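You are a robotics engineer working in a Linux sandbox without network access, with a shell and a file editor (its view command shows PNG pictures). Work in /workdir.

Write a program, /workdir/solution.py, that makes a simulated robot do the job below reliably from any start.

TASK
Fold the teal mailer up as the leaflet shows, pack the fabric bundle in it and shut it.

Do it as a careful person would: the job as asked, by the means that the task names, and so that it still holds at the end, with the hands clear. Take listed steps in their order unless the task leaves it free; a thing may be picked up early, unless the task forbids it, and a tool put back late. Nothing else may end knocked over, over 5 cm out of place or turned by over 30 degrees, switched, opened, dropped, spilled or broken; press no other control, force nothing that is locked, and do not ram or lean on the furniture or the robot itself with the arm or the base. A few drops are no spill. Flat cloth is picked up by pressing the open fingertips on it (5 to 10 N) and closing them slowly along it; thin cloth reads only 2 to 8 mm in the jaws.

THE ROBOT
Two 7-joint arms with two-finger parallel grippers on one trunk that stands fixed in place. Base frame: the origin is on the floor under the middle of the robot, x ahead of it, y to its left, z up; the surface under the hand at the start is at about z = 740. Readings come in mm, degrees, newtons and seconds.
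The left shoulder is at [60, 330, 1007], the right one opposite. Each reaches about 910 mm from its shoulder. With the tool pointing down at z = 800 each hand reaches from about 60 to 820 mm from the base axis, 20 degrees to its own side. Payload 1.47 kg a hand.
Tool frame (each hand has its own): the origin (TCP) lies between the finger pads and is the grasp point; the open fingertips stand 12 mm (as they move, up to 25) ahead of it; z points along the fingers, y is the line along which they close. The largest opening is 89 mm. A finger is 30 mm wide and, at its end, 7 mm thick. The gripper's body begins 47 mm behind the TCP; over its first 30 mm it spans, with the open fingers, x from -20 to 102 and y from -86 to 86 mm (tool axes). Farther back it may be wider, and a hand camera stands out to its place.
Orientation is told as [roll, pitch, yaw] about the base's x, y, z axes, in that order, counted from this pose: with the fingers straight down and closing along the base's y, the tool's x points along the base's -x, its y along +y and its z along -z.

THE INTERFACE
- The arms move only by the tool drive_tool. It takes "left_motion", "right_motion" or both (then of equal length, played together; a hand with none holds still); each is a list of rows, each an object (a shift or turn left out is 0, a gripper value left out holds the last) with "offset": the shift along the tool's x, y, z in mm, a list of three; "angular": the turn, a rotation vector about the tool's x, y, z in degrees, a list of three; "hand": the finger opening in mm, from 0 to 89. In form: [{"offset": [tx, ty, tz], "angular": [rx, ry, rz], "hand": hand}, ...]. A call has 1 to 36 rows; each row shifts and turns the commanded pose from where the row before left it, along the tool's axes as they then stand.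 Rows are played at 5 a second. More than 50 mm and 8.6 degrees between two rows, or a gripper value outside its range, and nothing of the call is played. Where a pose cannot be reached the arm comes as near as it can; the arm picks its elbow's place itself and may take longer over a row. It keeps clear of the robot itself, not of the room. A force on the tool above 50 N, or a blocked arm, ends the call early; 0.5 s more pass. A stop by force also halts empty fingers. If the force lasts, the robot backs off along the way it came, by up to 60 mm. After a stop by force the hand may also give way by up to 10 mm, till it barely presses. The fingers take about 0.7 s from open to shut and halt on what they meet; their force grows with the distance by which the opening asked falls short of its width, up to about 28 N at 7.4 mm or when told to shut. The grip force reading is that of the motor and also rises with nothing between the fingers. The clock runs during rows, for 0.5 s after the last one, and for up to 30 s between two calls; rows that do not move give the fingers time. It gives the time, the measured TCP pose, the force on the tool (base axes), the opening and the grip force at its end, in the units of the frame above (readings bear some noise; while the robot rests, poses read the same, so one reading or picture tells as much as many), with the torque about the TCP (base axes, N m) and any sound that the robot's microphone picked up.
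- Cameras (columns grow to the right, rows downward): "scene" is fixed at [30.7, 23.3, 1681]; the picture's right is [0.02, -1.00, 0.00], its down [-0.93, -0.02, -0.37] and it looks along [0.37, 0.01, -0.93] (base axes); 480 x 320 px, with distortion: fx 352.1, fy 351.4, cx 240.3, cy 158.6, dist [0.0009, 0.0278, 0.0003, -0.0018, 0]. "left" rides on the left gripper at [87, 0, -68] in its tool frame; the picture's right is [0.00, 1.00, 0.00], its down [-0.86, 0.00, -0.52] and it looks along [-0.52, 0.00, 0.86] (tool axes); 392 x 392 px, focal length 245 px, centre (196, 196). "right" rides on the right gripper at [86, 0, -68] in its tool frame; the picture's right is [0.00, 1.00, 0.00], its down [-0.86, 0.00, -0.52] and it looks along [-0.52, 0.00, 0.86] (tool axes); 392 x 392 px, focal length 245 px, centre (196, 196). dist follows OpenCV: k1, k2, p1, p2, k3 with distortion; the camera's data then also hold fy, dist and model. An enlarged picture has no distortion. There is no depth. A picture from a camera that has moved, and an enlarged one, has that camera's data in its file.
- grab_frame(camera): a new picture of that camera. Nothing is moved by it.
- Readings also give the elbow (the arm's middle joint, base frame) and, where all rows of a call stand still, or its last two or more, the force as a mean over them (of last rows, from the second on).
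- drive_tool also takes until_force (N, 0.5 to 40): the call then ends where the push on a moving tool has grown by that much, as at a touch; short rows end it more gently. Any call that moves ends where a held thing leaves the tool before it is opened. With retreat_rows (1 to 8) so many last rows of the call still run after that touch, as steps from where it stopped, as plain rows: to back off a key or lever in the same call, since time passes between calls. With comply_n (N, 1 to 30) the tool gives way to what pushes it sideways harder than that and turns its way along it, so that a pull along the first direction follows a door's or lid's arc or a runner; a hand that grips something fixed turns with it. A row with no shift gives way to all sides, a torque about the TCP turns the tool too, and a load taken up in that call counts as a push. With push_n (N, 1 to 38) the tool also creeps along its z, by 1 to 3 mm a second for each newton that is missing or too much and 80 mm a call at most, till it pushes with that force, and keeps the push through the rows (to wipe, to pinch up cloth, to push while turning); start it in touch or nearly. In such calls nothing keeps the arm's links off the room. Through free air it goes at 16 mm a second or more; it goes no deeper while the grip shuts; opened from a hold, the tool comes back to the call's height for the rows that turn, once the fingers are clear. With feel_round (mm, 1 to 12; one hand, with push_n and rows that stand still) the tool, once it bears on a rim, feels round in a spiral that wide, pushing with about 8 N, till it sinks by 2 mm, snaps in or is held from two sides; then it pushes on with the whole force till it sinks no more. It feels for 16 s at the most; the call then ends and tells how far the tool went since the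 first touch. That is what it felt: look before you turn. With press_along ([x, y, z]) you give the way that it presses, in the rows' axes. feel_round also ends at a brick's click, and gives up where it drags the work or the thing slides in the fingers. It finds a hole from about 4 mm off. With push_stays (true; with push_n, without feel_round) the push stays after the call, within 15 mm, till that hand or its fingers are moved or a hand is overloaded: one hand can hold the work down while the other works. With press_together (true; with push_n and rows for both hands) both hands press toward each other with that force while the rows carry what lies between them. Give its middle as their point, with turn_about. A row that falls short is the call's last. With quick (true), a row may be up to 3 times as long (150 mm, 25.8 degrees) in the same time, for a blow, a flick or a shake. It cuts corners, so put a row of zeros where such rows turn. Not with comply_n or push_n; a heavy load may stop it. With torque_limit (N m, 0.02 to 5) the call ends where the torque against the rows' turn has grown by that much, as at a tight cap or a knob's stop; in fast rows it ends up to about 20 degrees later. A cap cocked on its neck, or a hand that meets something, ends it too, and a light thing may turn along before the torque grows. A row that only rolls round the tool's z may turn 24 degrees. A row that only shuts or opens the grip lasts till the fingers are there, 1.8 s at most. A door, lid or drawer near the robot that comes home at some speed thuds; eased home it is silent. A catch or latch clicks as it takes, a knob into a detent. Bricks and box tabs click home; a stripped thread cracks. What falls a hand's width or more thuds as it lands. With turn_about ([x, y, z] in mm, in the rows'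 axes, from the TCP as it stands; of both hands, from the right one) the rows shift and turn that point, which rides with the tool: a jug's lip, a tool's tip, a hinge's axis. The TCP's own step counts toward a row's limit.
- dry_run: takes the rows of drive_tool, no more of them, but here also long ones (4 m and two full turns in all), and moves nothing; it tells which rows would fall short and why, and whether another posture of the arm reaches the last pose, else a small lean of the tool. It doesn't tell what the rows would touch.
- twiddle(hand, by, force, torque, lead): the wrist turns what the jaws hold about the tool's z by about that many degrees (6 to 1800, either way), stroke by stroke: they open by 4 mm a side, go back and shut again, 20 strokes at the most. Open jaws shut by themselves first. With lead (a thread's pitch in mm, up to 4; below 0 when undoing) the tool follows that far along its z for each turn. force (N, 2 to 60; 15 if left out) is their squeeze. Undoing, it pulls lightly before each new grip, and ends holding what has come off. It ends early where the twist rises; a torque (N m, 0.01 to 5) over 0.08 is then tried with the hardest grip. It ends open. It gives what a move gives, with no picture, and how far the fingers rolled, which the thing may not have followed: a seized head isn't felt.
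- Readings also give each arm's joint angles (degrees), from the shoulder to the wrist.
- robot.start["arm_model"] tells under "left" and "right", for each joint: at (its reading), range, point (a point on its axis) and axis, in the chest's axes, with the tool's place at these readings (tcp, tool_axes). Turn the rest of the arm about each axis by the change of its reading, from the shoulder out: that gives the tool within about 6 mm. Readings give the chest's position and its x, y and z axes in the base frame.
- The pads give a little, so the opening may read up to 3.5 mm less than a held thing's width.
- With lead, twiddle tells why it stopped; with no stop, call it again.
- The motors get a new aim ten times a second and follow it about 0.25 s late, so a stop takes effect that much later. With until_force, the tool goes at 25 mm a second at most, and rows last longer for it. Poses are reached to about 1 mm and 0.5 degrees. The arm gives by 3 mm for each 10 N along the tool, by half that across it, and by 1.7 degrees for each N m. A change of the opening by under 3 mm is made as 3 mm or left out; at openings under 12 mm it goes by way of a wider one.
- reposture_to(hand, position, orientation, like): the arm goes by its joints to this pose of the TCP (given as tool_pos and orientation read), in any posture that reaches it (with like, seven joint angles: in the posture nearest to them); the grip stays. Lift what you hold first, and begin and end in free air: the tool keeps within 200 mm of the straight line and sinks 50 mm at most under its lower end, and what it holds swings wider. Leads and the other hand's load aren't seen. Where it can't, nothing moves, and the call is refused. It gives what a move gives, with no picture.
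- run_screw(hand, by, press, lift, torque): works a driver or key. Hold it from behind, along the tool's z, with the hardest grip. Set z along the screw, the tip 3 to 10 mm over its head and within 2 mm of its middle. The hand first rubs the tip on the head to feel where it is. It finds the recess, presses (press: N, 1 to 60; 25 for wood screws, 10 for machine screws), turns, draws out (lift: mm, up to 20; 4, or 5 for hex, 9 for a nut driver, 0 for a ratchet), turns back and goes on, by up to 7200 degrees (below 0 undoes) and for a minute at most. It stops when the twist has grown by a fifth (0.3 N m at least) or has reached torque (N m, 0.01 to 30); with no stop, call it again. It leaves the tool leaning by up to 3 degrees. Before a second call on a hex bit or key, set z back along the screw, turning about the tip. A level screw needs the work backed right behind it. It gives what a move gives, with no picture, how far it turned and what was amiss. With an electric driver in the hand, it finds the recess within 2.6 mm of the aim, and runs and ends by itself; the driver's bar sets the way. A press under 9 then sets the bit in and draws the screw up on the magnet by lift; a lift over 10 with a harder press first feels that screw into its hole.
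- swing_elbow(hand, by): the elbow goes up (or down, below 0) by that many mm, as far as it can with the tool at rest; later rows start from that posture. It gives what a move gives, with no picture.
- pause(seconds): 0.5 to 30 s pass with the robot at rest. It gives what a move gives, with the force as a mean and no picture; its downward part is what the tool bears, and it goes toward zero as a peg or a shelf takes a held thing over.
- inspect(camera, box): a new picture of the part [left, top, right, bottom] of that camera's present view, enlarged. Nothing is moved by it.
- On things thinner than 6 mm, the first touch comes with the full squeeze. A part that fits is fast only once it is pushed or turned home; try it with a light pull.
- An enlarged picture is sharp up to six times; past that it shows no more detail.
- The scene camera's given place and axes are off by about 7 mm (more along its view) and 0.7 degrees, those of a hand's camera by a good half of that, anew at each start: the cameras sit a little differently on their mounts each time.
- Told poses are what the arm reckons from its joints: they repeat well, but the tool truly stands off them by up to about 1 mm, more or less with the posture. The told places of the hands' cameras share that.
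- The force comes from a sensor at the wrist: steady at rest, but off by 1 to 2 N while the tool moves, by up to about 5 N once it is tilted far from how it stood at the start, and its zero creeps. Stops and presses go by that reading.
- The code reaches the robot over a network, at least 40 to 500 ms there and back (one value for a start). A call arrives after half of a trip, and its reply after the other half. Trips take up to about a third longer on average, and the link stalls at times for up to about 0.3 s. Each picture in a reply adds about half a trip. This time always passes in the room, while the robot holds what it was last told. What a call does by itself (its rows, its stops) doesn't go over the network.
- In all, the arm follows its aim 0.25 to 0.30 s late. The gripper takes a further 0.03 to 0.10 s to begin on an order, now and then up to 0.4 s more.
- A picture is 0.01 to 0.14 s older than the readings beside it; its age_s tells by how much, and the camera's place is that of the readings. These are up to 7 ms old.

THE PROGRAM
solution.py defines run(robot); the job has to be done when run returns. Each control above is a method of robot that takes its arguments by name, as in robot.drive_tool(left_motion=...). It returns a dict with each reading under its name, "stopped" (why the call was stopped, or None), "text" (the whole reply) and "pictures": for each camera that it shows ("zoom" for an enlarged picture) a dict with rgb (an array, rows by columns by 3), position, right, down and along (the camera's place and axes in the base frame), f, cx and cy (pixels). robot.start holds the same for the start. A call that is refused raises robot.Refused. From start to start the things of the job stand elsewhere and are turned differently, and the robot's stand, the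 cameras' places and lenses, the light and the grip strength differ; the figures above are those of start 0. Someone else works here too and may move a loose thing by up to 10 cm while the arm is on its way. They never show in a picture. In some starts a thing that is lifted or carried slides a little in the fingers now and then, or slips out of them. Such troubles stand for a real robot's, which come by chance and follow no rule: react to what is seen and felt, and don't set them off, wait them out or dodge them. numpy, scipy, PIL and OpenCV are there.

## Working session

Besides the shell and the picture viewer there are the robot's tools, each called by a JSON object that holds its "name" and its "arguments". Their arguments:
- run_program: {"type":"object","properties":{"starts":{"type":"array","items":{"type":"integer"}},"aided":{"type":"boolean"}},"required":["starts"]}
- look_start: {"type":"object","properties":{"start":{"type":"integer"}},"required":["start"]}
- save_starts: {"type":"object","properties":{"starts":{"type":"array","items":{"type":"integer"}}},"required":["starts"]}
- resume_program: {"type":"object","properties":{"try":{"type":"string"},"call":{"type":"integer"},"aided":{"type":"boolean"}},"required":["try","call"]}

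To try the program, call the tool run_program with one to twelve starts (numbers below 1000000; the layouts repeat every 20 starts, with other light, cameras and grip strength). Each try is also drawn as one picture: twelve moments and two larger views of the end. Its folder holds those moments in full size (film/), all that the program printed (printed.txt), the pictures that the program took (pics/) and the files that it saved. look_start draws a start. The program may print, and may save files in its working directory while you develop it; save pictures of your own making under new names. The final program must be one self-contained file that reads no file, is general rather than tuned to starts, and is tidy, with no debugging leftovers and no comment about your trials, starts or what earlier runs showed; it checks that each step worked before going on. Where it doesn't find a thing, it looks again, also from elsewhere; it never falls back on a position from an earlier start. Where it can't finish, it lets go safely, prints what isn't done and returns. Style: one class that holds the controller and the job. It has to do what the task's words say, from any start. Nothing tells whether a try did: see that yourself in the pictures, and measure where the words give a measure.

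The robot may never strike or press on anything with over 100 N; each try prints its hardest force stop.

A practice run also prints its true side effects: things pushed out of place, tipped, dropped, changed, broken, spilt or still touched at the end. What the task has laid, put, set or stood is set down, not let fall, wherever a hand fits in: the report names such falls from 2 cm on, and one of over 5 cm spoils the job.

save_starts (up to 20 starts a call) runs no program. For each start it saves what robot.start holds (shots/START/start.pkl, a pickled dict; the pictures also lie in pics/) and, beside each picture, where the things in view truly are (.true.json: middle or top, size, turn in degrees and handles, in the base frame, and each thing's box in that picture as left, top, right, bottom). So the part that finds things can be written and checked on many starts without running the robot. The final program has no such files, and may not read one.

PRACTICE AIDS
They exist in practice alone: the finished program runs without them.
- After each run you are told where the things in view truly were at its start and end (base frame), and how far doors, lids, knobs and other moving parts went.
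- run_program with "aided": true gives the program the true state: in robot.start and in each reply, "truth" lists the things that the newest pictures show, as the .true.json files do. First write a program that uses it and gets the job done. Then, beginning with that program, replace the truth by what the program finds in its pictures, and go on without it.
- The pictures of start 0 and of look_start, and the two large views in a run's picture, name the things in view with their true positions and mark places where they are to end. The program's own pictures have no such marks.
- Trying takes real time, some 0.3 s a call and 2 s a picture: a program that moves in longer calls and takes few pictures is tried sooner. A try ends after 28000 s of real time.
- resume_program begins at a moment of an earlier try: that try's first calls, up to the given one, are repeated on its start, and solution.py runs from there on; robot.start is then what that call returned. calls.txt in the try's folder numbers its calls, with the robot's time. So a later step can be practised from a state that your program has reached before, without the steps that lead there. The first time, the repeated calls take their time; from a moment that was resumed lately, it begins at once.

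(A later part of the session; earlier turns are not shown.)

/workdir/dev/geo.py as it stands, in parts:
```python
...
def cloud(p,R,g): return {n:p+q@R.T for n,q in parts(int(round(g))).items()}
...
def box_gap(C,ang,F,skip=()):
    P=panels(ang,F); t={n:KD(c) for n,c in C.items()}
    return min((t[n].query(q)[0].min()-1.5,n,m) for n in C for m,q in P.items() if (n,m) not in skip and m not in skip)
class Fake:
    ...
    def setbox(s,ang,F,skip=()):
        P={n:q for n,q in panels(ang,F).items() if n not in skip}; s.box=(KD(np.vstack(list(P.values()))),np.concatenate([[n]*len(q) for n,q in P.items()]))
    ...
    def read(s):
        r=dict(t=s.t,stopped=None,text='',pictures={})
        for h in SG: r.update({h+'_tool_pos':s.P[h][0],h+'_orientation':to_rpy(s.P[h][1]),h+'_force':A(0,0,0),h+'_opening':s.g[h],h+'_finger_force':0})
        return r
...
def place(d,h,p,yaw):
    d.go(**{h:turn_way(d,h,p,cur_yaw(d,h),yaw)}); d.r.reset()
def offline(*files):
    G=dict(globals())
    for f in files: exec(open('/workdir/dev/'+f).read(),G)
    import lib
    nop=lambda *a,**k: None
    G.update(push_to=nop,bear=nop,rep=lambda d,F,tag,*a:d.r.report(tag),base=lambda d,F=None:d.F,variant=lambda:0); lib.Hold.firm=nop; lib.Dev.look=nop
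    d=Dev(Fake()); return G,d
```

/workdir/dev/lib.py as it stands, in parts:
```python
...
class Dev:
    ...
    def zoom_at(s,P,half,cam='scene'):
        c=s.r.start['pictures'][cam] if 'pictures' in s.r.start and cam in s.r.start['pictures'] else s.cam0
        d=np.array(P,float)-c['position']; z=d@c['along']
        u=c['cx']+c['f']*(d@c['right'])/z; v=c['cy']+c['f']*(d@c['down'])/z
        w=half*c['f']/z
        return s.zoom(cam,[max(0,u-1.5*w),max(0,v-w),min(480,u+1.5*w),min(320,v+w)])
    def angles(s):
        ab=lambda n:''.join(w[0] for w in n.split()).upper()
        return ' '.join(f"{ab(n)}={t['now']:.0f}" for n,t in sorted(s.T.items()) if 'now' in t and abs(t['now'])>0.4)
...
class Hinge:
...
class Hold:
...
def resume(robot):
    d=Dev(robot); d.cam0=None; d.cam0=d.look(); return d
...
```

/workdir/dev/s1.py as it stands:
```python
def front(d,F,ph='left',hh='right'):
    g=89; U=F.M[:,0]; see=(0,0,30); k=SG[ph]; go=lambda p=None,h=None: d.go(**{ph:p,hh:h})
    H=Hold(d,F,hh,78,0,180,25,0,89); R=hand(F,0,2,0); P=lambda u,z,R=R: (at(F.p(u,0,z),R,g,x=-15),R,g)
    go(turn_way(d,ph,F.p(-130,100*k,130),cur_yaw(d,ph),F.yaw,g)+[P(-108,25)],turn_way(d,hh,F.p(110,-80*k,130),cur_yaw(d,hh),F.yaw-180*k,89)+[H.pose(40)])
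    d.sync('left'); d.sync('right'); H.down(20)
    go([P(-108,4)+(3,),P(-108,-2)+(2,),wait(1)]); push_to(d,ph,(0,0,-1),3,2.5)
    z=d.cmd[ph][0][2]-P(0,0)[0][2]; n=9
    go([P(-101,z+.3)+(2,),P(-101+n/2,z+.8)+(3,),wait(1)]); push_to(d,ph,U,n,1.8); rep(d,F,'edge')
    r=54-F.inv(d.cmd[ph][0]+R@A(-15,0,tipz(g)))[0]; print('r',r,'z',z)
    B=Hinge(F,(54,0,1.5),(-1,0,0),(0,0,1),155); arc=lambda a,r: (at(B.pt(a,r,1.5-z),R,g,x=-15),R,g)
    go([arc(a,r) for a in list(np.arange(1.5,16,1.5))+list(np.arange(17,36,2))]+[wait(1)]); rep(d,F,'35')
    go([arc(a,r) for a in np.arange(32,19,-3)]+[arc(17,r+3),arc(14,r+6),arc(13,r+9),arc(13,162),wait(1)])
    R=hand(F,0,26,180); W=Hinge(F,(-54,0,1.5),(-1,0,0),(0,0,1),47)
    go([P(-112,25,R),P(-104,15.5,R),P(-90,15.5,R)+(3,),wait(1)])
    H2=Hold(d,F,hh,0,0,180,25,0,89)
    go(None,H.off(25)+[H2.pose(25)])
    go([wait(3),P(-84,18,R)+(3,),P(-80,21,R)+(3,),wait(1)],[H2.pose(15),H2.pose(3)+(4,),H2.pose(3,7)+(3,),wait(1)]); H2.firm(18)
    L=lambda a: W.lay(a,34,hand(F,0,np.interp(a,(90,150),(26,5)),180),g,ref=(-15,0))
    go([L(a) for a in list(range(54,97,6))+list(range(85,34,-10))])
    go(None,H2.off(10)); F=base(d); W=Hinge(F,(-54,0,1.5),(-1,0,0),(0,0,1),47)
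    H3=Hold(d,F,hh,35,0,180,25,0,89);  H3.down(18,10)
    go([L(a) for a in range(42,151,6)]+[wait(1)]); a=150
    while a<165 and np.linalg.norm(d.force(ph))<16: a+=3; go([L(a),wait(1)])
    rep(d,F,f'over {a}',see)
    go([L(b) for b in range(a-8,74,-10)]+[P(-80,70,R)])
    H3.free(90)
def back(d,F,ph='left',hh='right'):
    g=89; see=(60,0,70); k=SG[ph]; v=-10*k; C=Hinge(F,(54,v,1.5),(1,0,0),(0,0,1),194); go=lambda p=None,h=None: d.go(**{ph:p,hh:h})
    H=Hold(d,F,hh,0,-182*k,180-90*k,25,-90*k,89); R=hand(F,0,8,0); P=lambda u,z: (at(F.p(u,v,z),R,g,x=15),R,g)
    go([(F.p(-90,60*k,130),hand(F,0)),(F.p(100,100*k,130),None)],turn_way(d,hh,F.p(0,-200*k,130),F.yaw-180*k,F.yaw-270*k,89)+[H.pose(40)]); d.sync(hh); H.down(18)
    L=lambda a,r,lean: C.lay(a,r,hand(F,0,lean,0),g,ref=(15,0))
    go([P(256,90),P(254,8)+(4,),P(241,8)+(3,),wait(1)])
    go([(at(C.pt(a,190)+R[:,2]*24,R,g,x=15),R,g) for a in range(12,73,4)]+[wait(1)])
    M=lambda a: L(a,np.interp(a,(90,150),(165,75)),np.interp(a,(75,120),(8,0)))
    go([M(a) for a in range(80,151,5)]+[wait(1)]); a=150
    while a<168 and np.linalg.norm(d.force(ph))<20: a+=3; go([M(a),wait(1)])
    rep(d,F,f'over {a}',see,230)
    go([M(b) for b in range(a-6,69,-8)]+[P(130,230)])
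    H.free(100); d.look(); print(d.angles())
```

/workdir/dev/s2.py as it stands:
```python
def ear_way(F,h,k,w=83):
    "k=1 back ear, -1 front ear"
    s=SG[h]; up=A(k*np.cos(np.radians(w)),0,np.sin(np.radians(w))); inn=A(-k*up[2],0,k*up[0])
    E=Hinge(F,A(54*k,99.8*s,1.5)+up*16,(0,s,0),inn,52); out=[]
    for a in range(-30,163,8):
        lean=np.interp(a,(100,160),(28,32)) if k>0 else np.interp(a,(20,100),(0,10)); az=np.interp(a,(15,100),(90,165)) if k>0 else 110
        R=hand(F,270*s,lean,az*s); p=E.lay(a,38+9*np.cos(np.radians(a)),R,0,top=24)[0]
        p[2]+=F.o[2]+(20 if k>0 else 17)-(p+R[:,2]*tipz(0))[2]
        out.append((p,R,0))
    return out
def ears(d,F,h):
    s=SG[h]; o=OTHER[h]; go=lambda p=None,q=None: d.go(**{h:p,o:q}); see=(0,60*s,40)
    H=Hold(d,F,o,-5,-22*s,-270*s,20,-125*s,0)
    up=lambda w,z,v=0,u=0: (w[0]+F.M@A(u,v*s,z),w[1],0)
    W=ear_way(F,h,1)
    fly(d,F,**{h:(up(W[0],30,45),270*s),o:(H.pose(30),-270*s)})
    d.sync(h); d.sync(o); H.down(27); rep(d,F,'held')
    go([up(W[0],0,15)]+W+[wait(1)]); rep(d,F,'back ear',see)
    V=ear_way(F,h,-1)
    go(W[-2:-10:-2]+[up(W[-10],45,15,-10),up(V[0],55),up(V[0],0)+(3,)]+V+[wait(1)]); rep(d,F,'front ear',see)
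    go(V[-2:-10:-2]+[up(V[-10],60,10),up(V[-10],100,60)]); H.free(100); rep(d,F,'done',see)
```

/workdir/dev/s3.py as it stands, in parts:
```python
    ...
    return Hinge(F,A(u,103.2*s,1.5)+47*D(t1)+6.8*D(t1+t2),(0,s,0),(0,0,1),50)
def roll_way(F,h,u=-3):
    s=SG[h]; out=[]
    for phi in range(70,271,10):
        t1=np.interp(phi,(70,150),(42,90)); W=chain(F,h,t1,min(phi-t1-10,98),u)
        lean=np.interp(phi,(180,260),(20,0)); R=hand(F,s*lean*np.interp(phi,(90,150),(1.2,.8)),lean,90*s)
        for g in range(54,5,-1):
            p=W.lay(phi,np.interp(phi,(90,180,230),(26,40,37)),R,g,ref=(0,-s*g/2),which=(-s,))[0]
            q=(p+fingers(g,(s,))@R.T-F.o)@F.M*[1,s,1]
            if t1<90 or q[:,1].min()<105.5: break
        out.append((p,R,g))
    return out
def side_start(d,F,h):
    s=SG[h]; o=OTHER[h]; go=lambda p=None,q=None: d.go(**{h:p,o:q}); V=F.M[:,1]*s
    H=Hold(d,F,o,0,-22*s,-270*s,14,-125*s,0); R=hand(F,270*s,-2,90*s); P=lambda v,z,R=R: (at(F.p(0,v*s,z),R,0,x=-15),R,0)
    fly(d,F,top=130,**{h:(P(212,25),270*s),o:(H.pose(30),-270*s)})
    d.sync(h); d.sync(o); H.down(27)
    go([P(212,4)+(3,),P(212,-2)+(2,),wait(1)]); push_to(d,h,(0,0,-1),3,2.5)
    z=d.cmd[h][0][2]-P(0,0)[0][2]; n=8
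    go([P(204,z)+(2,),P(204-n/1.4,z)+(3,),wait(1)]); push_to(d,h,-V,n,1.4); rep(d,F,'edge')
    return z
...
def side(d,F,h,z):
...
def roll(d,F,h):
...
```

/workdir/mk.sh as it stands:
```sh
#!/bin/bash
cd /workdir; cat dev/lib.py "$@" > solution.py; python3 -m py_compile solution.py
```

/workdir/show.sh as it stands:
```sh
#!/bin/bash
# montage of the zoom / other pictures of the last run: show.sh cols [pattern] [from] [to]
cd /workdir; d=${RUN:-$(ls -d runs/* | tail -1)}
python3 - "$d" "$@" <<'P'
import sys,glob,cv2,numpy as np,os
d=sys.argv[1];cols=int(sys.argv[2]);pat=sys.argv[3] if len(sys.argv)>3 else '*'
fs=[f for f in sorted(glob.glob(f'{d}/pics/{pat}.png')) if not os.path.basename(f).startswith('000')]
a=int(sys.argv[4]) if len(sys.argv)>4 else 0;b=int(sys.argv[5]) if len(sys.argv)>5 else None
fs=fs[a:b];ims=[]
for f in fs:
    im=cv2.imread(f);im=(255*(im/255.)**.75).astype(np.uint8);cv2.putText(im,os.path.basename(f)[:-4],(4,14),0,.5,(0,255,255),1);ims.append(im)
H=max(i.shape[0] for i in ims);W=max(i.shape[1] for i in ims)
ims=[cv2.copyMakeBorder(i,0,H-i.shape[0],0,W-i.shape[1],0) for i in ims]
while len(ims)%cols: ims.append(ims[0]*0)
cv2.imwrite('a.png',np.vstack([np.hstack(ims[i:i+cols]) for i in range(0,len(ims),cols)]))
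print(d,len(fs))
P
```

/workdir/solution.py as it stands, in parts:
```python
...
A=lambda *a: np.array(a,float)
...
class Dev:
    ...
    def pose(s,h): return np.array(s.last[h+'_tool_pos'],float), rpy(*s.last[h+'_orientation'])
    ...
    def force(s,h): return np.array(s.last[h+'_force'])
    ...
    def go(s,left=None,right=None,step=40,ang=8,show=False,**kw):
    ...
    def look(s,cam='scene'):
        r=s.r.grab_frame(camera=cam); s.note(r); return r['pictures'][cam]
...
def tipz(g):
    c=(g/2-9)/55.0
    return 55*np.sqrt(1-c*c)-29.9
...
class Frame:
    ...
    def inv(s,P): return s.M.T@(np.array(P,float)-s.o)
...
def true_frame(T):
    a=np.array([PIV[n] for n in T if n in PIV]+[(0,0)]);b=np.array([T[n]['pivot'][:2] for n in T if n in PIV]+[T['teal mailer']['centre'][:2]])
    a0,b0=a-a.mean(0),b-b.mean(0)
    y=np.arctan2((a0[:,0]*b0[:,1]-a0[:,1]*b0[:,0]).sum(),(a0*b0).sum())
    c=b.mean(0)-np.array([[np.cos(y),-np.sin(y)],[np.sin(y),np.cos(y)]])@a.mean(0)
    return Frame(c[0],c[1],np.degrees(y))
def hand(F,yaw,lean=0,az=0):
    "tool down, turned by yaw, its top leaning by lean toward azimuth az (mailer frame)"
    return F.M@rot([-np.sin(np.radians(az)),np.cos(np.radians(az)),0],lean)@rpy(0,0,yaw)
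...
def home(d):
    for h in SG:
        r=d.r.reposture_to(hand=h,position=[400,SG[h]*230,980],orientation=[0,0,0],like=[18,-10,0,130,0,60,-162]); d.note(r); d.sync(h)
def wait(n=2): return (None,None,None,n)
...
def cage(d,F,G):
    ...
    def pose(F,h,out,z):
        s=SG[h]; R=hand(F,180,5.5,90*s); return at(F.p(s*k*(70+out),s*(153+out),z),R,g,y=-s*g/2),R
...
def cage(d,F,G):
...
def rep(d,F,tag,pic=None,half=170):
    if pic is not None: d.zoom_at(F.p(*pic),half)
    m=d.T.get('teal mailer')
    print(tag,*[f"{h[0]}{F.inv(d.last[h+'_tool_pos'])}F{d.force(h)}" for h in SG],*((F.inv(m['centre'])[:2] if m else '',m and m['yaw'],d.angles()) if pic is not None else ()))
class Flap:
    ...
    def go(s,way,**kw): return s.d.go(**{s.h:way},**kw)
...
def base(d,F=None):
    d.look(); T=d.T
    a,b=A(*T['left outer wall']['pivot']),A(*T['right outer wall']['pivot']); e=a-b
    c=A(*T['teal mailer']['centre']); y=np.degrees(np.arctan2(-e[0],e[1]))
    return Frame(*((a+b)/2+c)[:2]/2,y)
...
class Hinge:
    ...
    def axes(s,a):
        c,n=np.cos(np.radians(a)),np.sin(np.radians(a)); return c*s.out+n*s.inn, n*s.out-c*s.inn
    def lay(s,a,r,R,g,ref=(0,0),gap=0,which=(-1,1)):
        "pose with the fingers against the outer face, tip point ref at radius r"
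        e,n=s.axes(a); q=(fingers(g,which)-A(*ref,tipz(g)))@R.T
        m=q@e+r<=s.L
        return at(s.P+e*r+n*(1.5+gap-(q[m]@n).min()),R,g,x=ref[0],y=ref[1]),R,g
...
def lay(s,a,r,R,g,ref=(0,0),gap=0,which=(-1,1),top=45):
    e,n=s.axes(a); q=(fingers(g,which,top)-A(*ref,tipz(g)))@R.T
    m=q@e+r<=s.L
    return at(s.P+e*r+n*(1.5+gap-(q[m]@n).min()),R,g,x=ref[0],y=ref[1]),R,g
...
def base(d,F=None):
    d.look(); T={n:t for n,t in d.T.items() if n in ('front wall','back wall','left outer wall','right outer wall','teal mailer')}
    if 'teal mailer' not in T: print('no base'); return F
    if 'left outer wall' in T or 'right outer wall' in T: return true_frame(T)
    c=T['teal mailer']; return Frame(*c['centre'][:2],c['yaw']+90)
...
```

View /workdir/a.png

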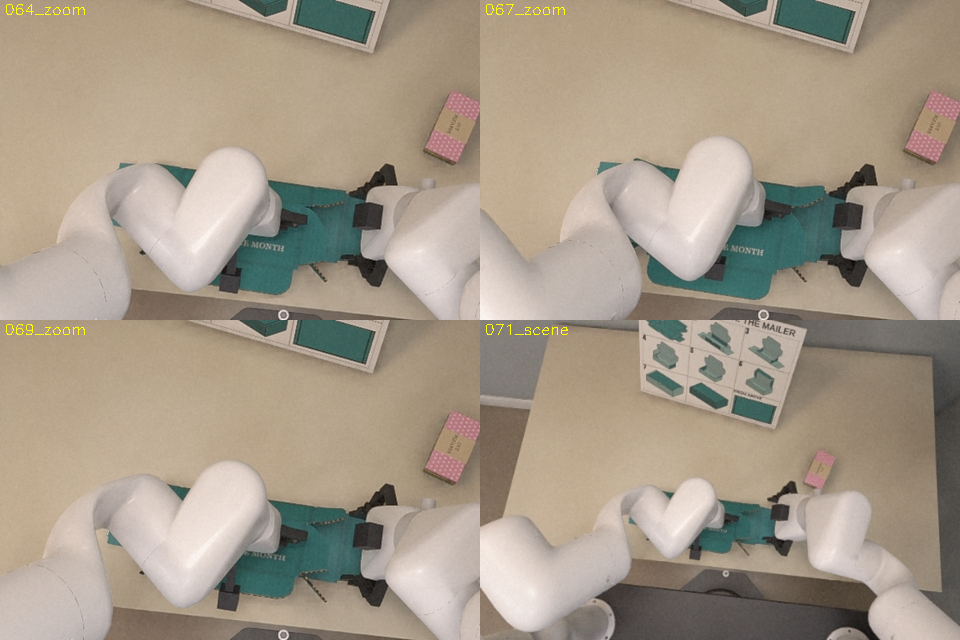

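```bash
cd /workdir; python3 - <<'E'
s=open('dev/s1.py').read()
s=s.replace('''    go([L(a) for a in range(42,151,6)]+[wait(1)]); a=150
    while a<165 and np.linalg.norm(d.force(ph))<16: a+=3; go([L(a),wait(1)])
    rep(d,F,f'over {a}',see)
    go([L(b) for b in range(a-8,74,-10)]+[P(-80,70,R)])''','''    L=lambda a: W.lay(a,np.interp(a,(90,140),(34,40)),hand(F,0,np.interp(a,(90,150),(26,5)),180),g,ref=(-15,0))
    go([L(a) for a in range(42,151,6)]+[L(157)+(2,),wait(1)]); overbend(d,ph,W,-15,g,160)
    rep(d,F,f'over',see)
    go([L(160)+(3,)]+[L(b) for b in range(150,74,-10)]+[P(-80,70,R)])''')
s=s.replace('''    M=lambda a: L(a,np.interp(a,(90,150),(165,75)),np.interp(a,(75,120),(8,0)))
    go([M(a) for a in range(80,151,5)]+[wait(1)]); a=150
    while a<168 and np.linalg.norm(d.force(ph))<20: a+=3; go([M(a),wait(1)])
    rep(d,F,f'over {a}',see,230)
    go([M(b) for b in range(a-6,69,-8)]+[P(130,230)])''','''    M=lambda a: L(a,np.interp(a,(90,125,140),(165,110,41)),np.interp(a,(110,135),(8,16)))
    go([M(a) for a in list(range(80,125,5))+list(range(125,141,2))+[145,150]]+[M(157)+(2,),wait(1)]); overbend(d,ph,C,15,g,160)
    rep(d,F,f'over',see,230)
    go([M(160)+(3,)]+[M(b) for b in [150,140,135,130,125]+list(range(117,69,-8))]+[P(130,230)])''')
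s='''def overbend(d,h,W,x,g,goal):
    for i in range(8):
        p,R=d.pose(h); q=p+R@A(x,0,tipz(g))-W.P; q=A(q@W.out,q@W.inn); r=np.linalg.norm(q)
        a=np.degrees(np.arctan2(q[1],q[0])+1.5/r); f=np.linalg.norm(d.force(h)); print('  est',round(a,1),round(r,1),d.force(h))
        if a>goal-1 or f>32: break
        e,n=W.axes(a); d.go(**{h:[(d.cmd[h][0]-n*min(4,1+np.radians(goal-a)*r*1.2),None,None,2),wait(1)]})
'''+s
open('dev/s1.py','w').write(s)
s=open('dev/s2.py').read()
s=s.replace("w=83","w=87").replace("range(-30,163,8)","range(-54,163,8)")
open('dev/s2.py','w').write(s)
E
cat > dev/m.py <<'E'
def run(robot):
    d=Dev(robot); home(d); d.look(); F=true_frame(d.T)
    F=cage(d,F,Frame(350,60,2.5)); front(d,F); F=base(d); back(d,F)
    for h in ('right','left'): F=base(d); ears(d,F,h)
    F=base(d); z=side_start(d,F,'left'); side(d,F,'left',z); roll(d,F,'left')
E
grep -A8 'def run' runs/029_start15/solution.py; ./mk.sh dev/s1.py dev/s2.py dev/s3.py dev/m.py; cd dev; cat > c2.py <<'E'
from geo import *
G,d=offline('s1.py','s2.py'); d.F=F=Frame(368,60,-3)
place(d,'left',F.p(-19,178,241),270); place(d,'right',F.p(-10,-15,226),-270); d.go(right=[(None,None,0)])
d.r.setbox(dict(FW=88,BW=88,L=5),F,skip=('LBE','LFE','RBE','RFE'))
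for h in ('left','right'): G['ears'](d,F,h)
for k in (1,-1):
  for w in G['ear_way'](F,'left',k)[:5]:
    print(F.inv(w[0]+w[1][:,2]*25),box_gap(cloud(*w),dict(FW=88,BW=88,L=5,LBE=-42,LFE=-42),F))
E
python3 c2.py
```

```text
def run(robot):
    d=Dev(robot); F=true_frame(d.T); home(d)
    F=cage(d,F,Frame(350,60,0) if F.o[0]>380 else Frame(310,20,0))
    front(d,F); F=base(d,F); back(d,F)
    for h in ('right','left'): F=base(d); ears(d,F,h)
held t23 joint r:0,7 r.body-FW:1 r.finger-base:-1 r.knuckle-FW:0 table:23,r,knuckle
back ear t30 hands:27,body,body joint l:0,5 l.body-LLW:-1 table:23,r,knuckle
front ear t41 hands:30,body,body ik l:-169.5 joint l:0,1 l.finger-FW:1 l.knuckle-FW:1 table:23,r,knuckle
done t46 joint r:9,7 l.finger-FW:5 l.knuckle-FW:4 r.body-FW:4 r.finger-base:-1 r.knuckle-FW:-1 table:23,r,knuckle
held t52 joint l:3,1 l.body-FW:1 l.finger-base:-1 l.knuckle-FW:0 table:23,l,knuckle
back ear t59 hands:27,body,body joint r:6,5 r.body-RLW:-1 table:23,l,knuckle
front ear t69 hands:30,body,body joint r:0,5 r.finger-FW:1 r.knuckle-FW:1 table:23,l,knuckle
done t74 joint l:7,1 joint r:10,5 l.body-FW:4 l.finger-base:-1 l.knuckle-FW:-1 r.finger-FW:5 r.knuckle-FW:4 table:23,l,knuckle
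[107.6 100.5  19.4] (np.float64(-0.545109620348899), 'body', 'LLW')
[107.3 108.8  19.4] (np.float64(-0.705544903148988), 'body', 'LLW')
[103.6 118.6  19.4] (np.float64(-0.8041003333752959), 'finger', 'LBE')
[ 97.7 127.6  19.4] (np.float64(-0.9645151619680989), 'finger', 'LBE')
[ 91.7 134.6  19.4] (np.float64(-1.0422243964600417), 'finger', 'LBE')
[-103.5  106.3   16.4] (np.float64(6.850310444900309), 'finger', 'LFE')
[-103.2  113.4   16.4] (np.float64(3.5470150401329246), 'finger', 'LFE')
[-101.3  120.7   16.4] (np.float64(-0.07522809753446036), 'finger', 'LFE')
[-97.9 127.8  16.4] (np.float64(-0.9332056263121431), 'finger', 'LFE')
[-91.6 134.9  16.4] (np.float64(-1.0242244001572942), 'finger', 'LFE')
```

```bash
cd /workdir; python3 - <<'E'
s=open('dev/s2.py').read()
s=s.replace("az=np.interp(a,(15,100),(90,165))","az=np.interp(a,(-54,-20,15,100),(50,75,90,165))")
s=s.replace("H=Hold(d,F,o,-5,-22*s,-270*s,20,-125*s,0)","H=Hold(d,F,o,-8,-40*s,-10*s,8,-90*s,0); H.x=0")
s=s.replace("o:(H.pose(30),-270*s)","o:(H.pose(30),-10*s)").replace("up(W[0],30,45)","up(W[0],30,25,15)").replace("up(W[0],0,15)","up(W[0],0,0,8)")
open('dev/s2.py','w').write(s)
s=open('dev/s3.py').read()
s=s.replace("H=Hold(d,F,o,0,-22*s,-270*s,14,-125*s,0);","H=Hold(d,F,o,-8,-40*s,-10*s,8,-90*s,0); H.x=0;").replace("o:(H.pose(30),-270*s)","o:(H.pose(30),-10*s)")
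open('dev/s3.py','w').write(s)
E
./mk.sh dev/s1.py dev/s2.py dev/s3.py dev/m.py; cd dev; cat > c2.py <<'E'
from geo import *
G,d=offline('s1.py','s2.py','s3.py'); d.F=F=Frame(368,60,-3); G['three']=lambda *a:0
d.r.setbox(dict(FW=90,BW=90,L=5),F,skip=('LBE','LFE','RBE','RFE'))
for h in ('right','left'): G['ears'](d,F,h)
d.r.setbox(dict(FW=90,BW=90,L=5,LBE=86,LFE=86,RBE=86,RFE=86),F,skip=('LOW','LIW','LWT','ROW','RIW','RWT'))
for h in ('left','right'): z=G['side_start'](d,F,h); G['side'](d,F,h,z); G['roll'](d,F,h)
for k in (1,-1):
  for w in G['ear_way'](F,'left',k)[:3]:
    print(F.inv(w[0]+w[1][:,2]*25),box_gap(cloud(*w),dict(FW=88,BW=88,L=5,LBE=-42,LFE=-42),F))
E
python3 c2.py | cut -c1-200
```

```text
reposture right 4.8 None
held t10 joint l:12,7 joint r:12,7 l.body-L:1 l.body-TF:-1 l.finger-base:-1 table:27,l,knuckle
back ear t17 hands:35,body,body joint r:5,5 table:27,l,knuckle
front ear t28 hands:39,body,body joint r:0,5 r.finger-FW:0 r.knuckle-FW:1 table:27,l,knuckle
done t33 joint r:10,5 l.body-L:2 l.body-TF:-1 l.finger-base:-1 r.finger-FW:3 r.knuckle-FW:3 table:27,l,knuckle
reposture left 37.99999999999996 None
reposture right 40.99999999999996 None
held t47 joint r:2,5 r.body-L:1 r.body-TF:-1 r.finger-base:-1 table:27,r,knuckle
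back ear t54 hands:35,body,body joint l:0,5 table:27,r,knuckle
front ear t64 hands:39,body,body ik l:-169.5 joint l:0,1 l.finger-FW:0 l.knuckle-FW:1 table:27,r,knuckle
done t69 l.finger-FW:3 l.knuckle-FW:3 r.body-L:2 r.body-TF:-1 r.finger-base:-1 table:27,r,knuckle
edge t78 r.body-L:1 r.body-TF:-1 r.finger-base:-1 table:27,r,knuckle
r 46.285714285714306 z -2.0
15 46.3 [0. 0. 0.] 0
27 44.8 [0. 0. 0.] 0
36 43.3 [0. 0. 0.] 0
54 41.8 [0. 0. 0.] 0
root t89 table:27,r,knuckle
55 t92 table:27,r,knuckle
90 t94 l.body-LLW:-1 l.finger-LBE:4 l.finger-LFE:4 l.knuckle-LLW:4 table:27,r,knuckle
free t97 l.body-LLW:0 l.knuckle-LLW:4 table:27,r,knuckle
reposture left 102.0000000000005 None
roll 6 g54.0 t107 joint l:0,7 table:27,r,knuckle
roll 10 g51.0 t109 joint l:10,7 l.body-LLW:4 l.body-TF:6 l.finger-LFE:5 table:27,r,knuckle
roll 13 g54.0 t110 hands:34,knuckle,body joint l:6,7 l.body-LLW:3 l.body-TF:3 l.finger-LFE:0 table:27,r,knuckle
roll 16 g42.0 t112 hands:30,knuckle,body joint l:7,7 l.body-L:2 l.body-LLW:0 l.body-TF:0 l.finger-LBE:3 l.finger-LFE:1 table:27,r,knuckle
roll 19 g24.0 t114 hands:31,knuckle,body joint l:12,7 l.body-L:-1 l.body-LLW:-1 l.body-TF:-1 l.finger-LBE:1 l.finger-LFE:1 table:27,r,knuckle
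roll 21 g10.0 t116 hands:36,body,body l.body-L:-1 l.body-LLW:-1 l.body-TF:-1 l.finger-LBE:0 l.finger-LFE:0 l.knuckle-LFE:6 table:27,r,knuckle
shut g0.0 t117 hands:39,body,body l.body-L:-1 l.body-LLW:-1 l.body-TF:-1 l.finger-LBE:-1 l.finger-LFE:-1 l.knuckle-LFE:6 table:27,r,knuckle
done t119 hands:37,knuckle,body l.body-L:-1 l.body-LLW:-1 l.body-TF:-1 table:27,r,knuckle
reposture right 125.00000000000064 None
edge t135 hands:37,knuckle,body joint l:4,7 l.body-L:1 l.body-TF:-1 l.finger-base:-1 r.body-L:2 r.body-TF:-1 table:27,l,knuckle
r 46.28571428571428 z -2.0
15 46.3 [0. 0. 0.] 0
27 44.8 [0. 0. 0.] 0
36 43.3 [0. 0. 0.] 0
54 41.8 [0. 0. 0.] 0
root t146 table:27,l,knuckle
55 t149 table:27,l,knuckle
90 t151 r.body-RLW:-1 r.finger-RBE:4 r.finger-RFE:4 r.knuckle-RLW:4 table:27,l,knuckle
free t154 r.body-RLW:0 r.knuckle-RLW:4 table:27,l,knuckle
reposture right 158.59999999999977 None
roll 6 g54.0 t163 joint r:13,7 table:27,l,knuckle
roll 10 g51.0 t165 r.body-RLW:5 r.body-TF:6 r.finger-RFE:5 table:27,l,knuckle
roll 13 g54.0 t167 hands:34,body,knuckle r.body-RLW:3 r.body-TF:3 r.finger-RFE:0 table:27,l,knuckle
roll 16 g42.0 t169 hands:30,body,knuckle r.body-L:2 r.body-RLW:1 r.body-TF:0 r.finger-RBE:3 r.finger-RFE:1 table:27,l,knuckle
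roll 19 g24.0 t171 hands:31,body,knuckle r.body-L:-1 r.body-RLW:-1 r.body-TF:0 r.finger-RBE:1 r.finger-RFE:1 table:27,l,knuckle
roll 21 g10.0 t172 hands:36,body,body r.body-L:-1 r.body-RLW:-1 r.body-TF:-1 r.finger-RBE:0 r.finger-RFE:0 r.knuckle-RFE:6 table:27,l,knuckle
shut g0.0 t174 hands:39,body,body r.body-L:-1 r.body-RLW:-1 r.body-TF:0 r.finger-RBE:-1 r.finger-RFE:-1 r.knuckle-RFE:6 table:27,l,knuckle
done t176 hands:37,body,knuckle r.body-L:-1 r.body-RLW:-1 r.body-TF:-1 table:27,l,knuckle
[104.8 104.1  19.4] (np.float64(11.23988321192385), 'finger', 'LBE')
[103.4 112.7  19.4] (np.float64(5.183468320196216), 'finger', 'LBE')
[ 98.7 122.4  19.4] (np.float64(-0.40191183701164923), 'finger', 'LBE')
[-103.5  106.3   16.4] (np.float64(6.850310444900309), 'finger', 'LFE')
[-103.2  113.4   16.4] (np.float64(3.5470150401329246), 'finger', 'LFE')
[-101.3  120.7   16.4] (np.float64(-0.07522809753446036), 'finger', 'LFE')
```

```bash
cd /workdir; sed -i 's/Hold(d,F,o,-8,-40/Hold(d,F,o,-16,-40/' dev/s2.py dev/s3.py; sed -i 's/def roll_way(F,h,u=-3)/def roll_way(F,h,u=-10)/' dev/s3.py
cat > dev/m.py <<'E'
def run(robot):
    d=Dev(robot); F=true_frame(d.T); home(d)
    F=cage(d,F,Frame(350,60,2.5)); front(d,F); F=base(d); back(d,F)
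    for h in ('right','left'): F=base(d); ears(d,F,h)
    F=base(d); z=side_start(d,F,'left'); side(d,F,'left',z); roll(d,F,'left')
E
./mk.sh dev/s1.py dev/s2.py dev/s3.py dev/m.py
```

```text
(no output)
```

{"name": "run_program", "arguments": {"starts": [15], "aided": true}}

```text
start 15: the program ran to its end; ended at 284 s after 130 calls; force stops 4, the hardest at 63 N; side effects: club box is still touched; picture: runs/042_start15/film.png
truly, at the start (base frame, mm): teal mailer middle [398.0, 80.0, 741.0], turned -92.0 degrees; fabric bundle middle [529.0, -235.0, 755.0], turned 160.0 degrees; teal mailer inside top [402.0, 80.0, 743.0], turned -92.0 degrees; teal mailer left outer wall middle [402.0, 207.0, 741.0], turned to 0.0 degrees (shut 90.0, open 0.0); teal mailer left back ear middle [478.0, 201.0, 741.0], turned to 0.0 degrees (shut 90.0, open 0.0); teal mailer left wall top middle [403.0, 234.0, 741.0], turned to 0.0 degrees (shut 90.0, open 0.0); teal mailer left inner wall middle [403.0, 260.0, 741.0], turned to 0.0 degrees (shut 90.0, open 0.0); teal mailer left front ear middle [325.0, 206.0, 741.0], turned to -0.0 degrees (shut 90.0, open 0.0); teal mailer back wall middle [475.0, 78.0, 741.0], turned to -0.0 degrees (shut 90.0, open 0.0); teal mailer right inner wall middle [392.0, -100.0, 741.0], turned to 0.0 degrees (shut 90.0, open 0.0); teal mailer left lid wing middle [556.0, 184.0, 741.0], turned to 0.0 degrees (shut 90.0, open 0.0); teal mailer right wall top middle [393.0, -74.0, 741.0], turned to 0.0 degrees (shut 90.0, open 0.0); teal mailer front wall middle [320.0, 83.0, 741.0], turned to 0.0 degrees (shut 90.0, open 0.0); teal mailer right back ear middle [470.0, -45.0, 741.0], turned to 0.0 degrees (shut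 90.0, open 0.0); teal mailer right outer wall middle [394.0, -47.0, 741.0], turned to 0.0 degrees (shut 90.0, open 0.0); teal mailer lid middle [551.0, 75.0, 741.0], turned to -0.0 degrees (shut 90.0, open 0.0)
truly, at the end (base frame, mm): teal mailer middle [339.0, 76.0, 741.0], turned -109.0 degrees; fabric bundle middle [529.0, -235.0, 755.0], turned 160.0 degrees; teal mailer inside top [343.0, 75.0, 743.0], turned -109.0 degrees; teal mailer front wall middle [287.0, 94.0, 765.0], turned to 89.0 degrees (shut 90.0, open 0.0); teal mailer right outer wall middle [298.0, -44.0, 742.0], turned to 0.1 degrees (shut 90.0, open 0.0); teal mailer back wall middle [410.0, 52.0, 751.0], turned to 24.1 degrees (shut 90.0, open 0.0); teal mailer left lid wing middle [455.0, 152.0, 813.0], turned to 0.1 degrees (shut 90.0, open 0.0); teal mailer left front ear middle [342.0, 182.0, 764.0], turned to 86.4 degrees (shut 90.0, open 0.0); teal mailer right front ear middle [232.0, -5.0, 763.0], turned to -58.3 degrees (shut 90.0, open 0.0); teal mailer lid middle [420.0, 49.0, 812.0], turned to 78.3 degrees (shut 90.0, open 0.0); teal mailer right back ear middle [369.0, -64.0, 751.0], turned to 0.2 degrees (shut 90.0, open 0.0); teal mailer right wall top middle [289.0, -69.0, 742.0], turned to -0.2 degrees (shut 90.0, open 0.0); teal mailer right lid wing middle [384.0, -54.0, 813.0], turned to -0.1 degrees (shut 90.0, open 0.0); teal mailer left outer wall middle [380.0, 197.0, 742.0], turned to 0.0 degrees (shut 90.0, open 0.0); teal mailer tuck flap middle [405.0, 54.0, 882.0], turned to 1.1 degrees (shut 90.0, open 0.0); teal mailer left wall top middle [389.0, 222.0, 742.0], turned to 10.4 degrees (shut 90.0, open 0.0)
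truly, parts that move: teal mailer left outer wall turns from 90 (shut) to 0 (open) degrees: 0 at the start, 0 to 9.6 on the way, 0 at the end; teal mailer left back ear turns from 90 (shut) to 0 (open) degrees: 0 at the start, -1.5 to 0.7 on the way, -1.2 at the end; teal mailer left wall top turns from 90 (shut) to 0 (open) degrees: 0 at the start, 0 to 28.5 on the way, 10.4 at the end; teal mailer left inner wall turns from 90 (shut) to 0 (open) degrees: 0 at the start, 0 to 14.7 on the way, 1.4 at the end; teal mailer left front ear turns from 90 (shut) to 0 (open) degrees: -0 at the start, -78.8 to 160 on the way, 86.4 at the end; teal mailer back wall turns from 90 (shut) to 0 (open) degrees: -0 at the start, -0 to 61.2 on the way, 24.1 at the end; teal mailer right inner wall turns from 90 (shut) to 0 (open) degrees: 0 at the start, 0 to 0.5 on the way, 0.2 at the end; teal mailer left lid wing turns from 90 (shut) to 0 (open) degrees: 0 at the start, -10.1 to 0.2 on the way, 0.1 at the end
40.4]F[ 0.  -0.1 -0.2] r[-16.  -43.7 124.3]F[-0.3  0.1  0. ] [0.9 3.2] -107.0 BW=25 FW=87 LFE=86 LOW=1 L=81 RFE=-59 ROW=1 TF=1
edge l[  0.  217.8  25.1]F[2.1 7.6 3.2] r[-15.5 -42.1  26.3]F[-0.9 -0.8 25.1]
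r 48.98849981305372 z -0.8799999999999955
15 49.0 [3.2 7.5 0.2] [3.2, 4.8, 4.3]
27 48.9 [2.8 7.5 1.1] [3.4, 11.0, 10.5]
36 48.7 [2.  7.9 2. ] [3.3, 15.7, 14.7]
54 48.8 [1.6 3.3 0.3] [9.6, 28.5, 13.5]
STOP stopped in row 9 (right hand): the force on the tool passed its limit at 50 N (the reading
root l[  4.  214.1  33.6]F[ 0.3 -1.2 -1.1] r[-15.6 -48.6  27.4]F[-0.9 -1.  -0.3] [  1.2 -23.7] -107.0 BW=25 FW=87 LBE=-1 LFE=86 LIW=2 LWT=12 L=80 RFE=-58 ROW=1
55 l[  0.2 152.9  49.6]F[ 0.4  0.  -0.2] r[-15.3 -48.3  27.6]F[0.2 0.2 0.2] [  2.1 -37. ] -106.0 BW=25 FW=87 LBE=-1 LFE=86 LIW=1 LWT=10 L=79 RFE=-58 TF=1
90 l[  0.8 124.   60. ]F[ 0.4 -0.1 -0.4] r[-15.3 -48.3  27.6]F[-0.2 -0.2  0.6] [  2.1 -37. ] -106.0 BW=25 FW=87 LBE=-1 LFE=86 LIW=1 LWT=10 L=79 RFE=-58 TF=1
free l[  0.8 197.5  64.7]F[ 0.5 -0.1 -0.3] r[-15.2 -48.2  27.6]F[ 0.1 -0.4  0.5] [  2.1 -37. ] -106.0 BW=25 FW=87 LBE=-1 LFE=86 LIW=1 LWT=10 L=79 RFE=-58 TF=1
reposture left 258.3 [27.1, -21.8, -15.2, 127.4, -5.8, 73.7, -158.3]
roll 6 g54.0 l[-18.8 138.9  95.6]F[ 0.  -0.2 -0.3] r[-15.3 -48.3  27.6]F[ 0.1 -0.3  0.3] [  3.  -36.7] -106.0 BW=25 FW=87 LBE=-1 LFE=86 LIW=1 LWT=10 L=79 RFE=-58 TF=1
roll 10 g50.4 l[-16.8  93.3  78.7]F[ 0.2 -0.1 -0.2] r[-15.3 -48.3  27.6]F[ 0.1 -0.4  0.4] [  3.  -36.7] -106.0 BW=25 FW=87 LBE=-1 LFE=86 LIW=1 LWT=10 L=79 RFE=-58 TF=1
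roll 13 g53.6 l[-16.3  88.9  57.4]F[ 0.2 -0.2 -0.3] r[-15.3 -48.3  27.7]F[ 0.2 -0.5  0.4] [  3.  -36.7] -106.0 BW=25 FW=87 LBE=-1 LFE=86 LIW=1 LWT=10 L=79 RFE=-58 TF=1
roll 16 g42.4 l[-12.4  90.6  45.5]F[-0.1  0.3 -0.5] r[-15.2 -48.3  27.6]F[ 0.3 -0.2  0.6] [  3.  -36.7] -106.0 BW=25 FW=87 LBE=-1 LFE=80 LIW=1 LWT=10 L=79 RFE=-58 TF=1
roll 19 g23.6 l[-10.2  95.7  37.5]F[ 0.1  0.  -0.3] r[-15.3 -48.3  27.7]F[ 0.  -0.3  0.6] [  2.7 -35.8] -106.0 BW=25 FW=87 LBE=-1 LFE=55 LIW=1 LWT=10 L=79 RFE=-58 TF=1
roll 21 g9.6 l[-9.7 99.7 35.4]F[ 0.5 -0.2  0.6] r[-15.1 -48.4  27.7]F[ 0.  -0.1  0.5] [ -1.5 -28.7] -107.0 BW=25 FW=89 LBE=-1 LFE=50 LIW=1 LWT=10 L=79 RFE=-58
shut g3.2 l[-9.9 99.7 35.3]F[ 0.   0.1 -0.2] r[-15.2 -48.2  27.6]F[ 0.3 -0.2  0.6] [-16.9  -2. ] -109.0 BW=24 FW=89 LBE=-1 LFE=89 LIW=1 LWT=10 L=78 RFE=-58
done l[-10.5 100.  115.3]F[-0.2  0.2 -0.3] r[-15.3 -48.3  27.6]F[ 0.3 -0.7  0.9] [-16.9  -2. ] -109.0 BW=24 FW=89 LFE=86 LWT=10 L=78 RFE=-58 TF=1
```

```bash
cd /workdir; head -32 runs/042_start15/printed.txt | cut -c1-190; ./show.sh 3 '*zoom' 0 3
```

```text
cage {'left': np.float64(-2.3999999999999773), 'right': np.float64(-3.0571428571428214)} (array([1.3, 0.7, 2.5]), array([3.5, 1.8, 6.4])) (array([ 1.8, -0.6,  2.1]), array([ 3. , -0.4,  4. ]
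caged [11.7  1.7  0. ] -2.31
edge l[-115.2   -0.4   12.8]F[-10.3  -0.6   5.9] r[69.5  0.4 19.3]F[ 1.2 -1.4 18.5]
r 151.27900399639094 z -2.0
35 l[-89.3   1.   98.5]F[-7.1  0.5  2.7] r[70.   0.6 19.4]F[ 1.8 -1.1 18.8]
  est 148.0 39.7 [-9.4  1.2 11.3]
  est 152.6 40.4 [-11.5   1.8  14. ]
  est 157.6 40.5 [-11.    1.8  12.3]
  est 161.5 40.6 [-11.7   2.8  14.7]
over l[-32.2  -0.4  26.2]F[-11.7   2.8  14.7] r[28.   0.1 19.6]F[ 3.6  0.  14.8] [ 3.2 -0.2] -90.0 BW=10 FW=159 LFE=-73 RFE=-73 ROW=1
  est 123.8 42.6 [ 9.2  5.5 34. ]
over l[49.  -9.1 46. ]F[ 9.2  5.5 34. ] r[   0.3 -171.4   19.2]F[-0.7  0.3 15.3] [-1.8  1. ] -90.0 BW=31 FW=92 LLW=-10 L=142 RFE=-37 RLW=-10 TF=-1
BW=44 FW=80 LLW=-2 L=83 RFE=-37 RLW=-2 TF=-0
STOP stopped in row 10 (left hand): the force on the tool passed its limit at 50 N (the reading
STOP stopped in row 6 (left hand): the force on the tool passed its limit at 63 N (the readings
held l[-0.6 40.2 39.8]F[-4.7  5.  29.6] r[ 127.8 -138.1  128.3]F[-0.1  0.1  0.2]
STOP stopped in row 26 (left hand): the force on the tool passed its limit at 50 N (the reading
back ear l[-0.2 40.2 42.7]F[-5.3  3.1 15.2] r[   3.3 -108.2   41.8]F[-0.5 -0.2 -0.7] [ 2. -2.] -98.0 BW=21 FW=160 LFE=-77 LLW=-2 LOW=1 L=80 RFE=-79 ROW=1
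front ear l[ 2.8 44.  43.4]F[ 0.  10.9 16.7] r[-28.2 -90.2  41. ]F[ -2.8 -13.8   6.1] [ 1. 10.] -104.0 BW=21 FW=159 LBE=1 LFE=-75 LLW=-2 LOW=1 L=80 RFE=-105 ROW=1
done l[-16.5  43.8 120.8]F[ 0.5 -0.1  0.1] r[ -17.9 -179.9  139.8]F[0.  0.2 0.1] [-16.   7.] -107.0 BW=21 FW=98 LBE=1 LFE=-45 LLW=-2 LOW=1 L=80 ROW=1 TF=1
reposture left 165.5 [12.6, -21.3, -2.5, 127.7, -1.0, 73.5, 83.7]
reposture right 170.4 [31.6, -33.3, 5.7, 136.6, 3.3, 76.3, -117.4]
held l[127.3 137.8  72. ]F[ 0.4 -0.3  0.2] r[-14.8 -40.3  26.3]F[-1.1 -2.8 28.1]
back ear l[23.3 77.6 41. ]F[0.3 0.  0.6] r[-14.8 -40.2  26.3]F[-1.1 -2.4 27.8] [0.9 3.2] -107.0 BW=25 FW=106 LBE=-2 LFE=-45 LOW=1 L=81 RFE=-59 ROW=1
front ear l[-29.4  81.9  41.4]F[ 1.  -0.3 -0.1] r[-14.8 -40.   26.3]F[-0.9 -2.2 27.7] [0.9 3.2] -107.0 BW=25 FW=87 LBE=-2 LFE=160 LOW=1 L=81 RFE=-59 ROW=1
done l[-19.5 179.7 140.4]F[ 0.  -0.1 -0.2] r[-16.  -43.7 124.3]F[-0.3  0.1  0. ] [0.9 3.2] -107.0 BW=25 FW=87 LFE=86 LOW=1 L=81 RFE=-59 ROW=1 TF=1
edge l[  0.  217.8  25.1]F[2.1 7.6 3.2] r[-15.5 -42.1  26.3]F[-0.9 -0.8 25.1]
r 48.98849981305372 z -0.8799999999999955
15 49.0 [3.2 7.5 0.2] [3.2, 4.8, 4.3]
27 48.9 [2.8 7.5 1.1] [3.4, 11.0, 10.5]
36 48.7 [2.  7.9 2. ] [3.3, 15.7, 14.7]
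54 48.8 [1.6 3.3 0.3] [9.6, 28.5, 13.5]
runs/042_start15 3
```

View /workdir/a.png

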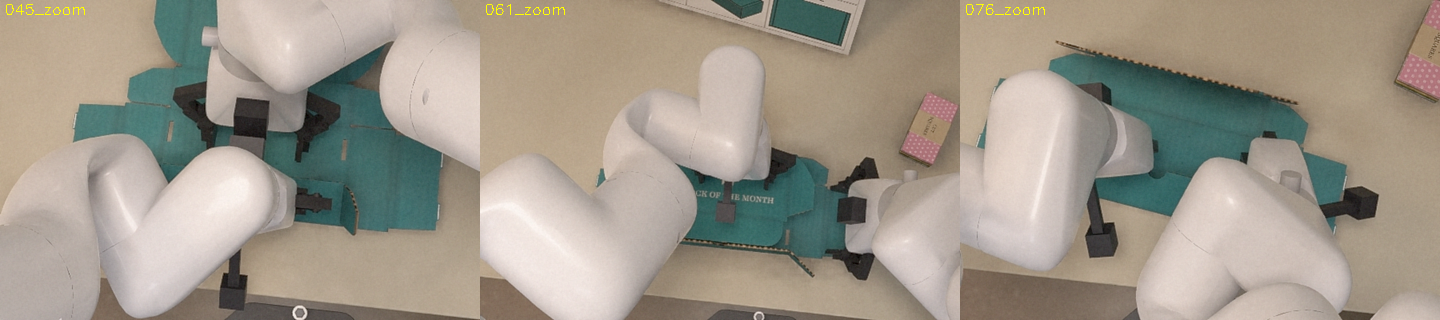

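```bash
cd /workdir; sed -n 28,52p runs/042_start15/calls.txt | tr '\n' ';'; echo; sed -n 28,42p runs/042_start15/log.txt | cut -c1-150
```

```text
28 70.9 s drive_tool;29 72.5 s drive_tool;30 77.9 s drive_tool;31 79.5 s drive_tool;32 81.0 s drive_tool;33 82.6 s drive_tool;34 83.0 s inspect;35 86.7 s drive_tool;36 89.0 s drive_tool;37 89.5 s grab_frame;38 94.0 s drive_tool;39 96.8 s drive_tool;40 98.4 s drive_tool;41 100.0 s drive_tool;42 103.9 s drive_tool;43 108.3 s drive_tool;44 113.7 s drive_tool;45 114.1 s inspect;46 118.5 s drive_tool;47 120.9 s drive_tool;48 121.3 s grab_frame;49 122.0 s grab_frame;50 125.2 s drive_tool;51 127.5 s drive_tool;52 129.1 s drive_tool;
28 t81.0 l* [-3.6 -0.2  6.4] F[-11.    1.8  12.3] g89.2 r  [6.1 2.5 9.4] F[ 3.3  0.2 14.7] g89.2
29 t82.6 l* [-3.5 -0.4  6.7] F[-11.7   2.8  14.7] g89.2 r  [6.  2.3 9.5] F[ 3.6  0.  14.8] g89.2
30 t86.7 l* [-1.   0.8  1.2] F[ 0.1  0.3 -0.3] g88.8 r  [5.7 2.5 9.4] F[ 3.  -0.4 14.8] g89.2
31 t89.0 l  [-0.3  0.7  1.3] F[ 0.3  0.1 -0.3] g88.8 r* [-0.   0.4  0.6] F[-0.1  0.2  0.2] g88.8
32 t94.0 l* [-0.3  1.1  0.3] F[ 0.2 -0.1 -0.2] g88.8 r* [ 0.1 -0.4  0.2] F[-0.2  0.  -0.6] g88.8
33 t96.8 l  [-0.5  1.1  0.4] F[ 0.1  0.1 -0.2] g88.8 r* [ 1.4 -0.8  5.6] F[-2.9 -5.2 13.3] g89.2
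34 t98.4 l  [-0.5  1.2  0.5] F[ 0.1  0.1 -0.1] g88.8 r* [2.7 0.7 7.2] F[-3.7 -2.4 18.5] g89.2
35 t100.0 l  [-0.5  1.2  0.4] F[ 0.   0.1 -0.1] g88.8 r* [3.9 1.8 7. ] F[ 0.   0.2 16. ] g89.2
36 t103.9 l* [-0.4  2.1  0.2] F[ 0.  -0.2  0.1] g88.8 r  [3.5 1.8 6.7] F[-0.8  0.3 15.9] g89.2
37 t108.3 l* [0.1 1.7 0.7] F[ 1.5  0.4 -0.2] g88.8 r  [3.4 1.9 6.7] F[-1.1  0.2 16. ] g89.2
38 t113.7 l* [14.4  0.9 19.6] F[ 9.2  5.5 34. ] g89.2 r  [3.3 1.9 6.7] F[-0.7  0.3 15.3] g89.2
39 t118.5 l* [-0.1  2.4  0.4] F[0.4 0.  0.2] g88.8 r  [3.2 1.9 6.6] F[-1.3  0.7 15.7] g89.2
40 t120.9 l  [0.4 2.7 0.4] F[ 0.   0.3 -0.1] g88.8 r* [-0.1 -0.2  0.6] F[ 0.1  0.2 -0.3] g88.8
41 t125.2 l* [-2.7 -1.9 18.5] F[ 0.2 -0.5  2.7] g0.0 r* [-0.8 -0.9 51.4] F[-0.3  0.1 -2.7] g0.0
42 t127.5 l* [11.  -1.1 32.5] F[2.2 0.8 5.2] g0.0 r  [1.6 1.3 5.3] F[-0.2  0.2  0.2] g0.0
```

```bash
cd /workdir; cat > dev/m.py <<'E'
def run(robot):
    d=resume(robot); F=Frame(364.9,61.5,0); ph='left'; g=89; v=-10; C=Hinge(F,(54,v,1.5),(1,0,0),(0,0,1),194)
    L=lambda a,r,lean: C.lay(a,r,hand(F,0,lean,0),g,ref=(15,0))
    M=lambda a: L(a,np.interp(a,(90,125,140),(165,110,41)),np.interp(a,(110,135),(8,16)))
    W=[M(a) for a in list(range(80,125,5))+list(range(125,141,2))+[145,150]]
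    print(d.angles())
    for i in range(0,len(W),2):
        d.go(left=W[i:i+2]); d.look(); p,R=d.pose('left'); print(F.inv(p+R@A(15,0,tipz(g))),d.force('left'),d.angles())
        if d.T['lid']['now']>40: break
    d.zoom_at(F.p(0,0,60),150)
E
./mk.sh dev/s1.py dev/s2.py dev/s3.py dev/m.py
```

```text
(no output)
```

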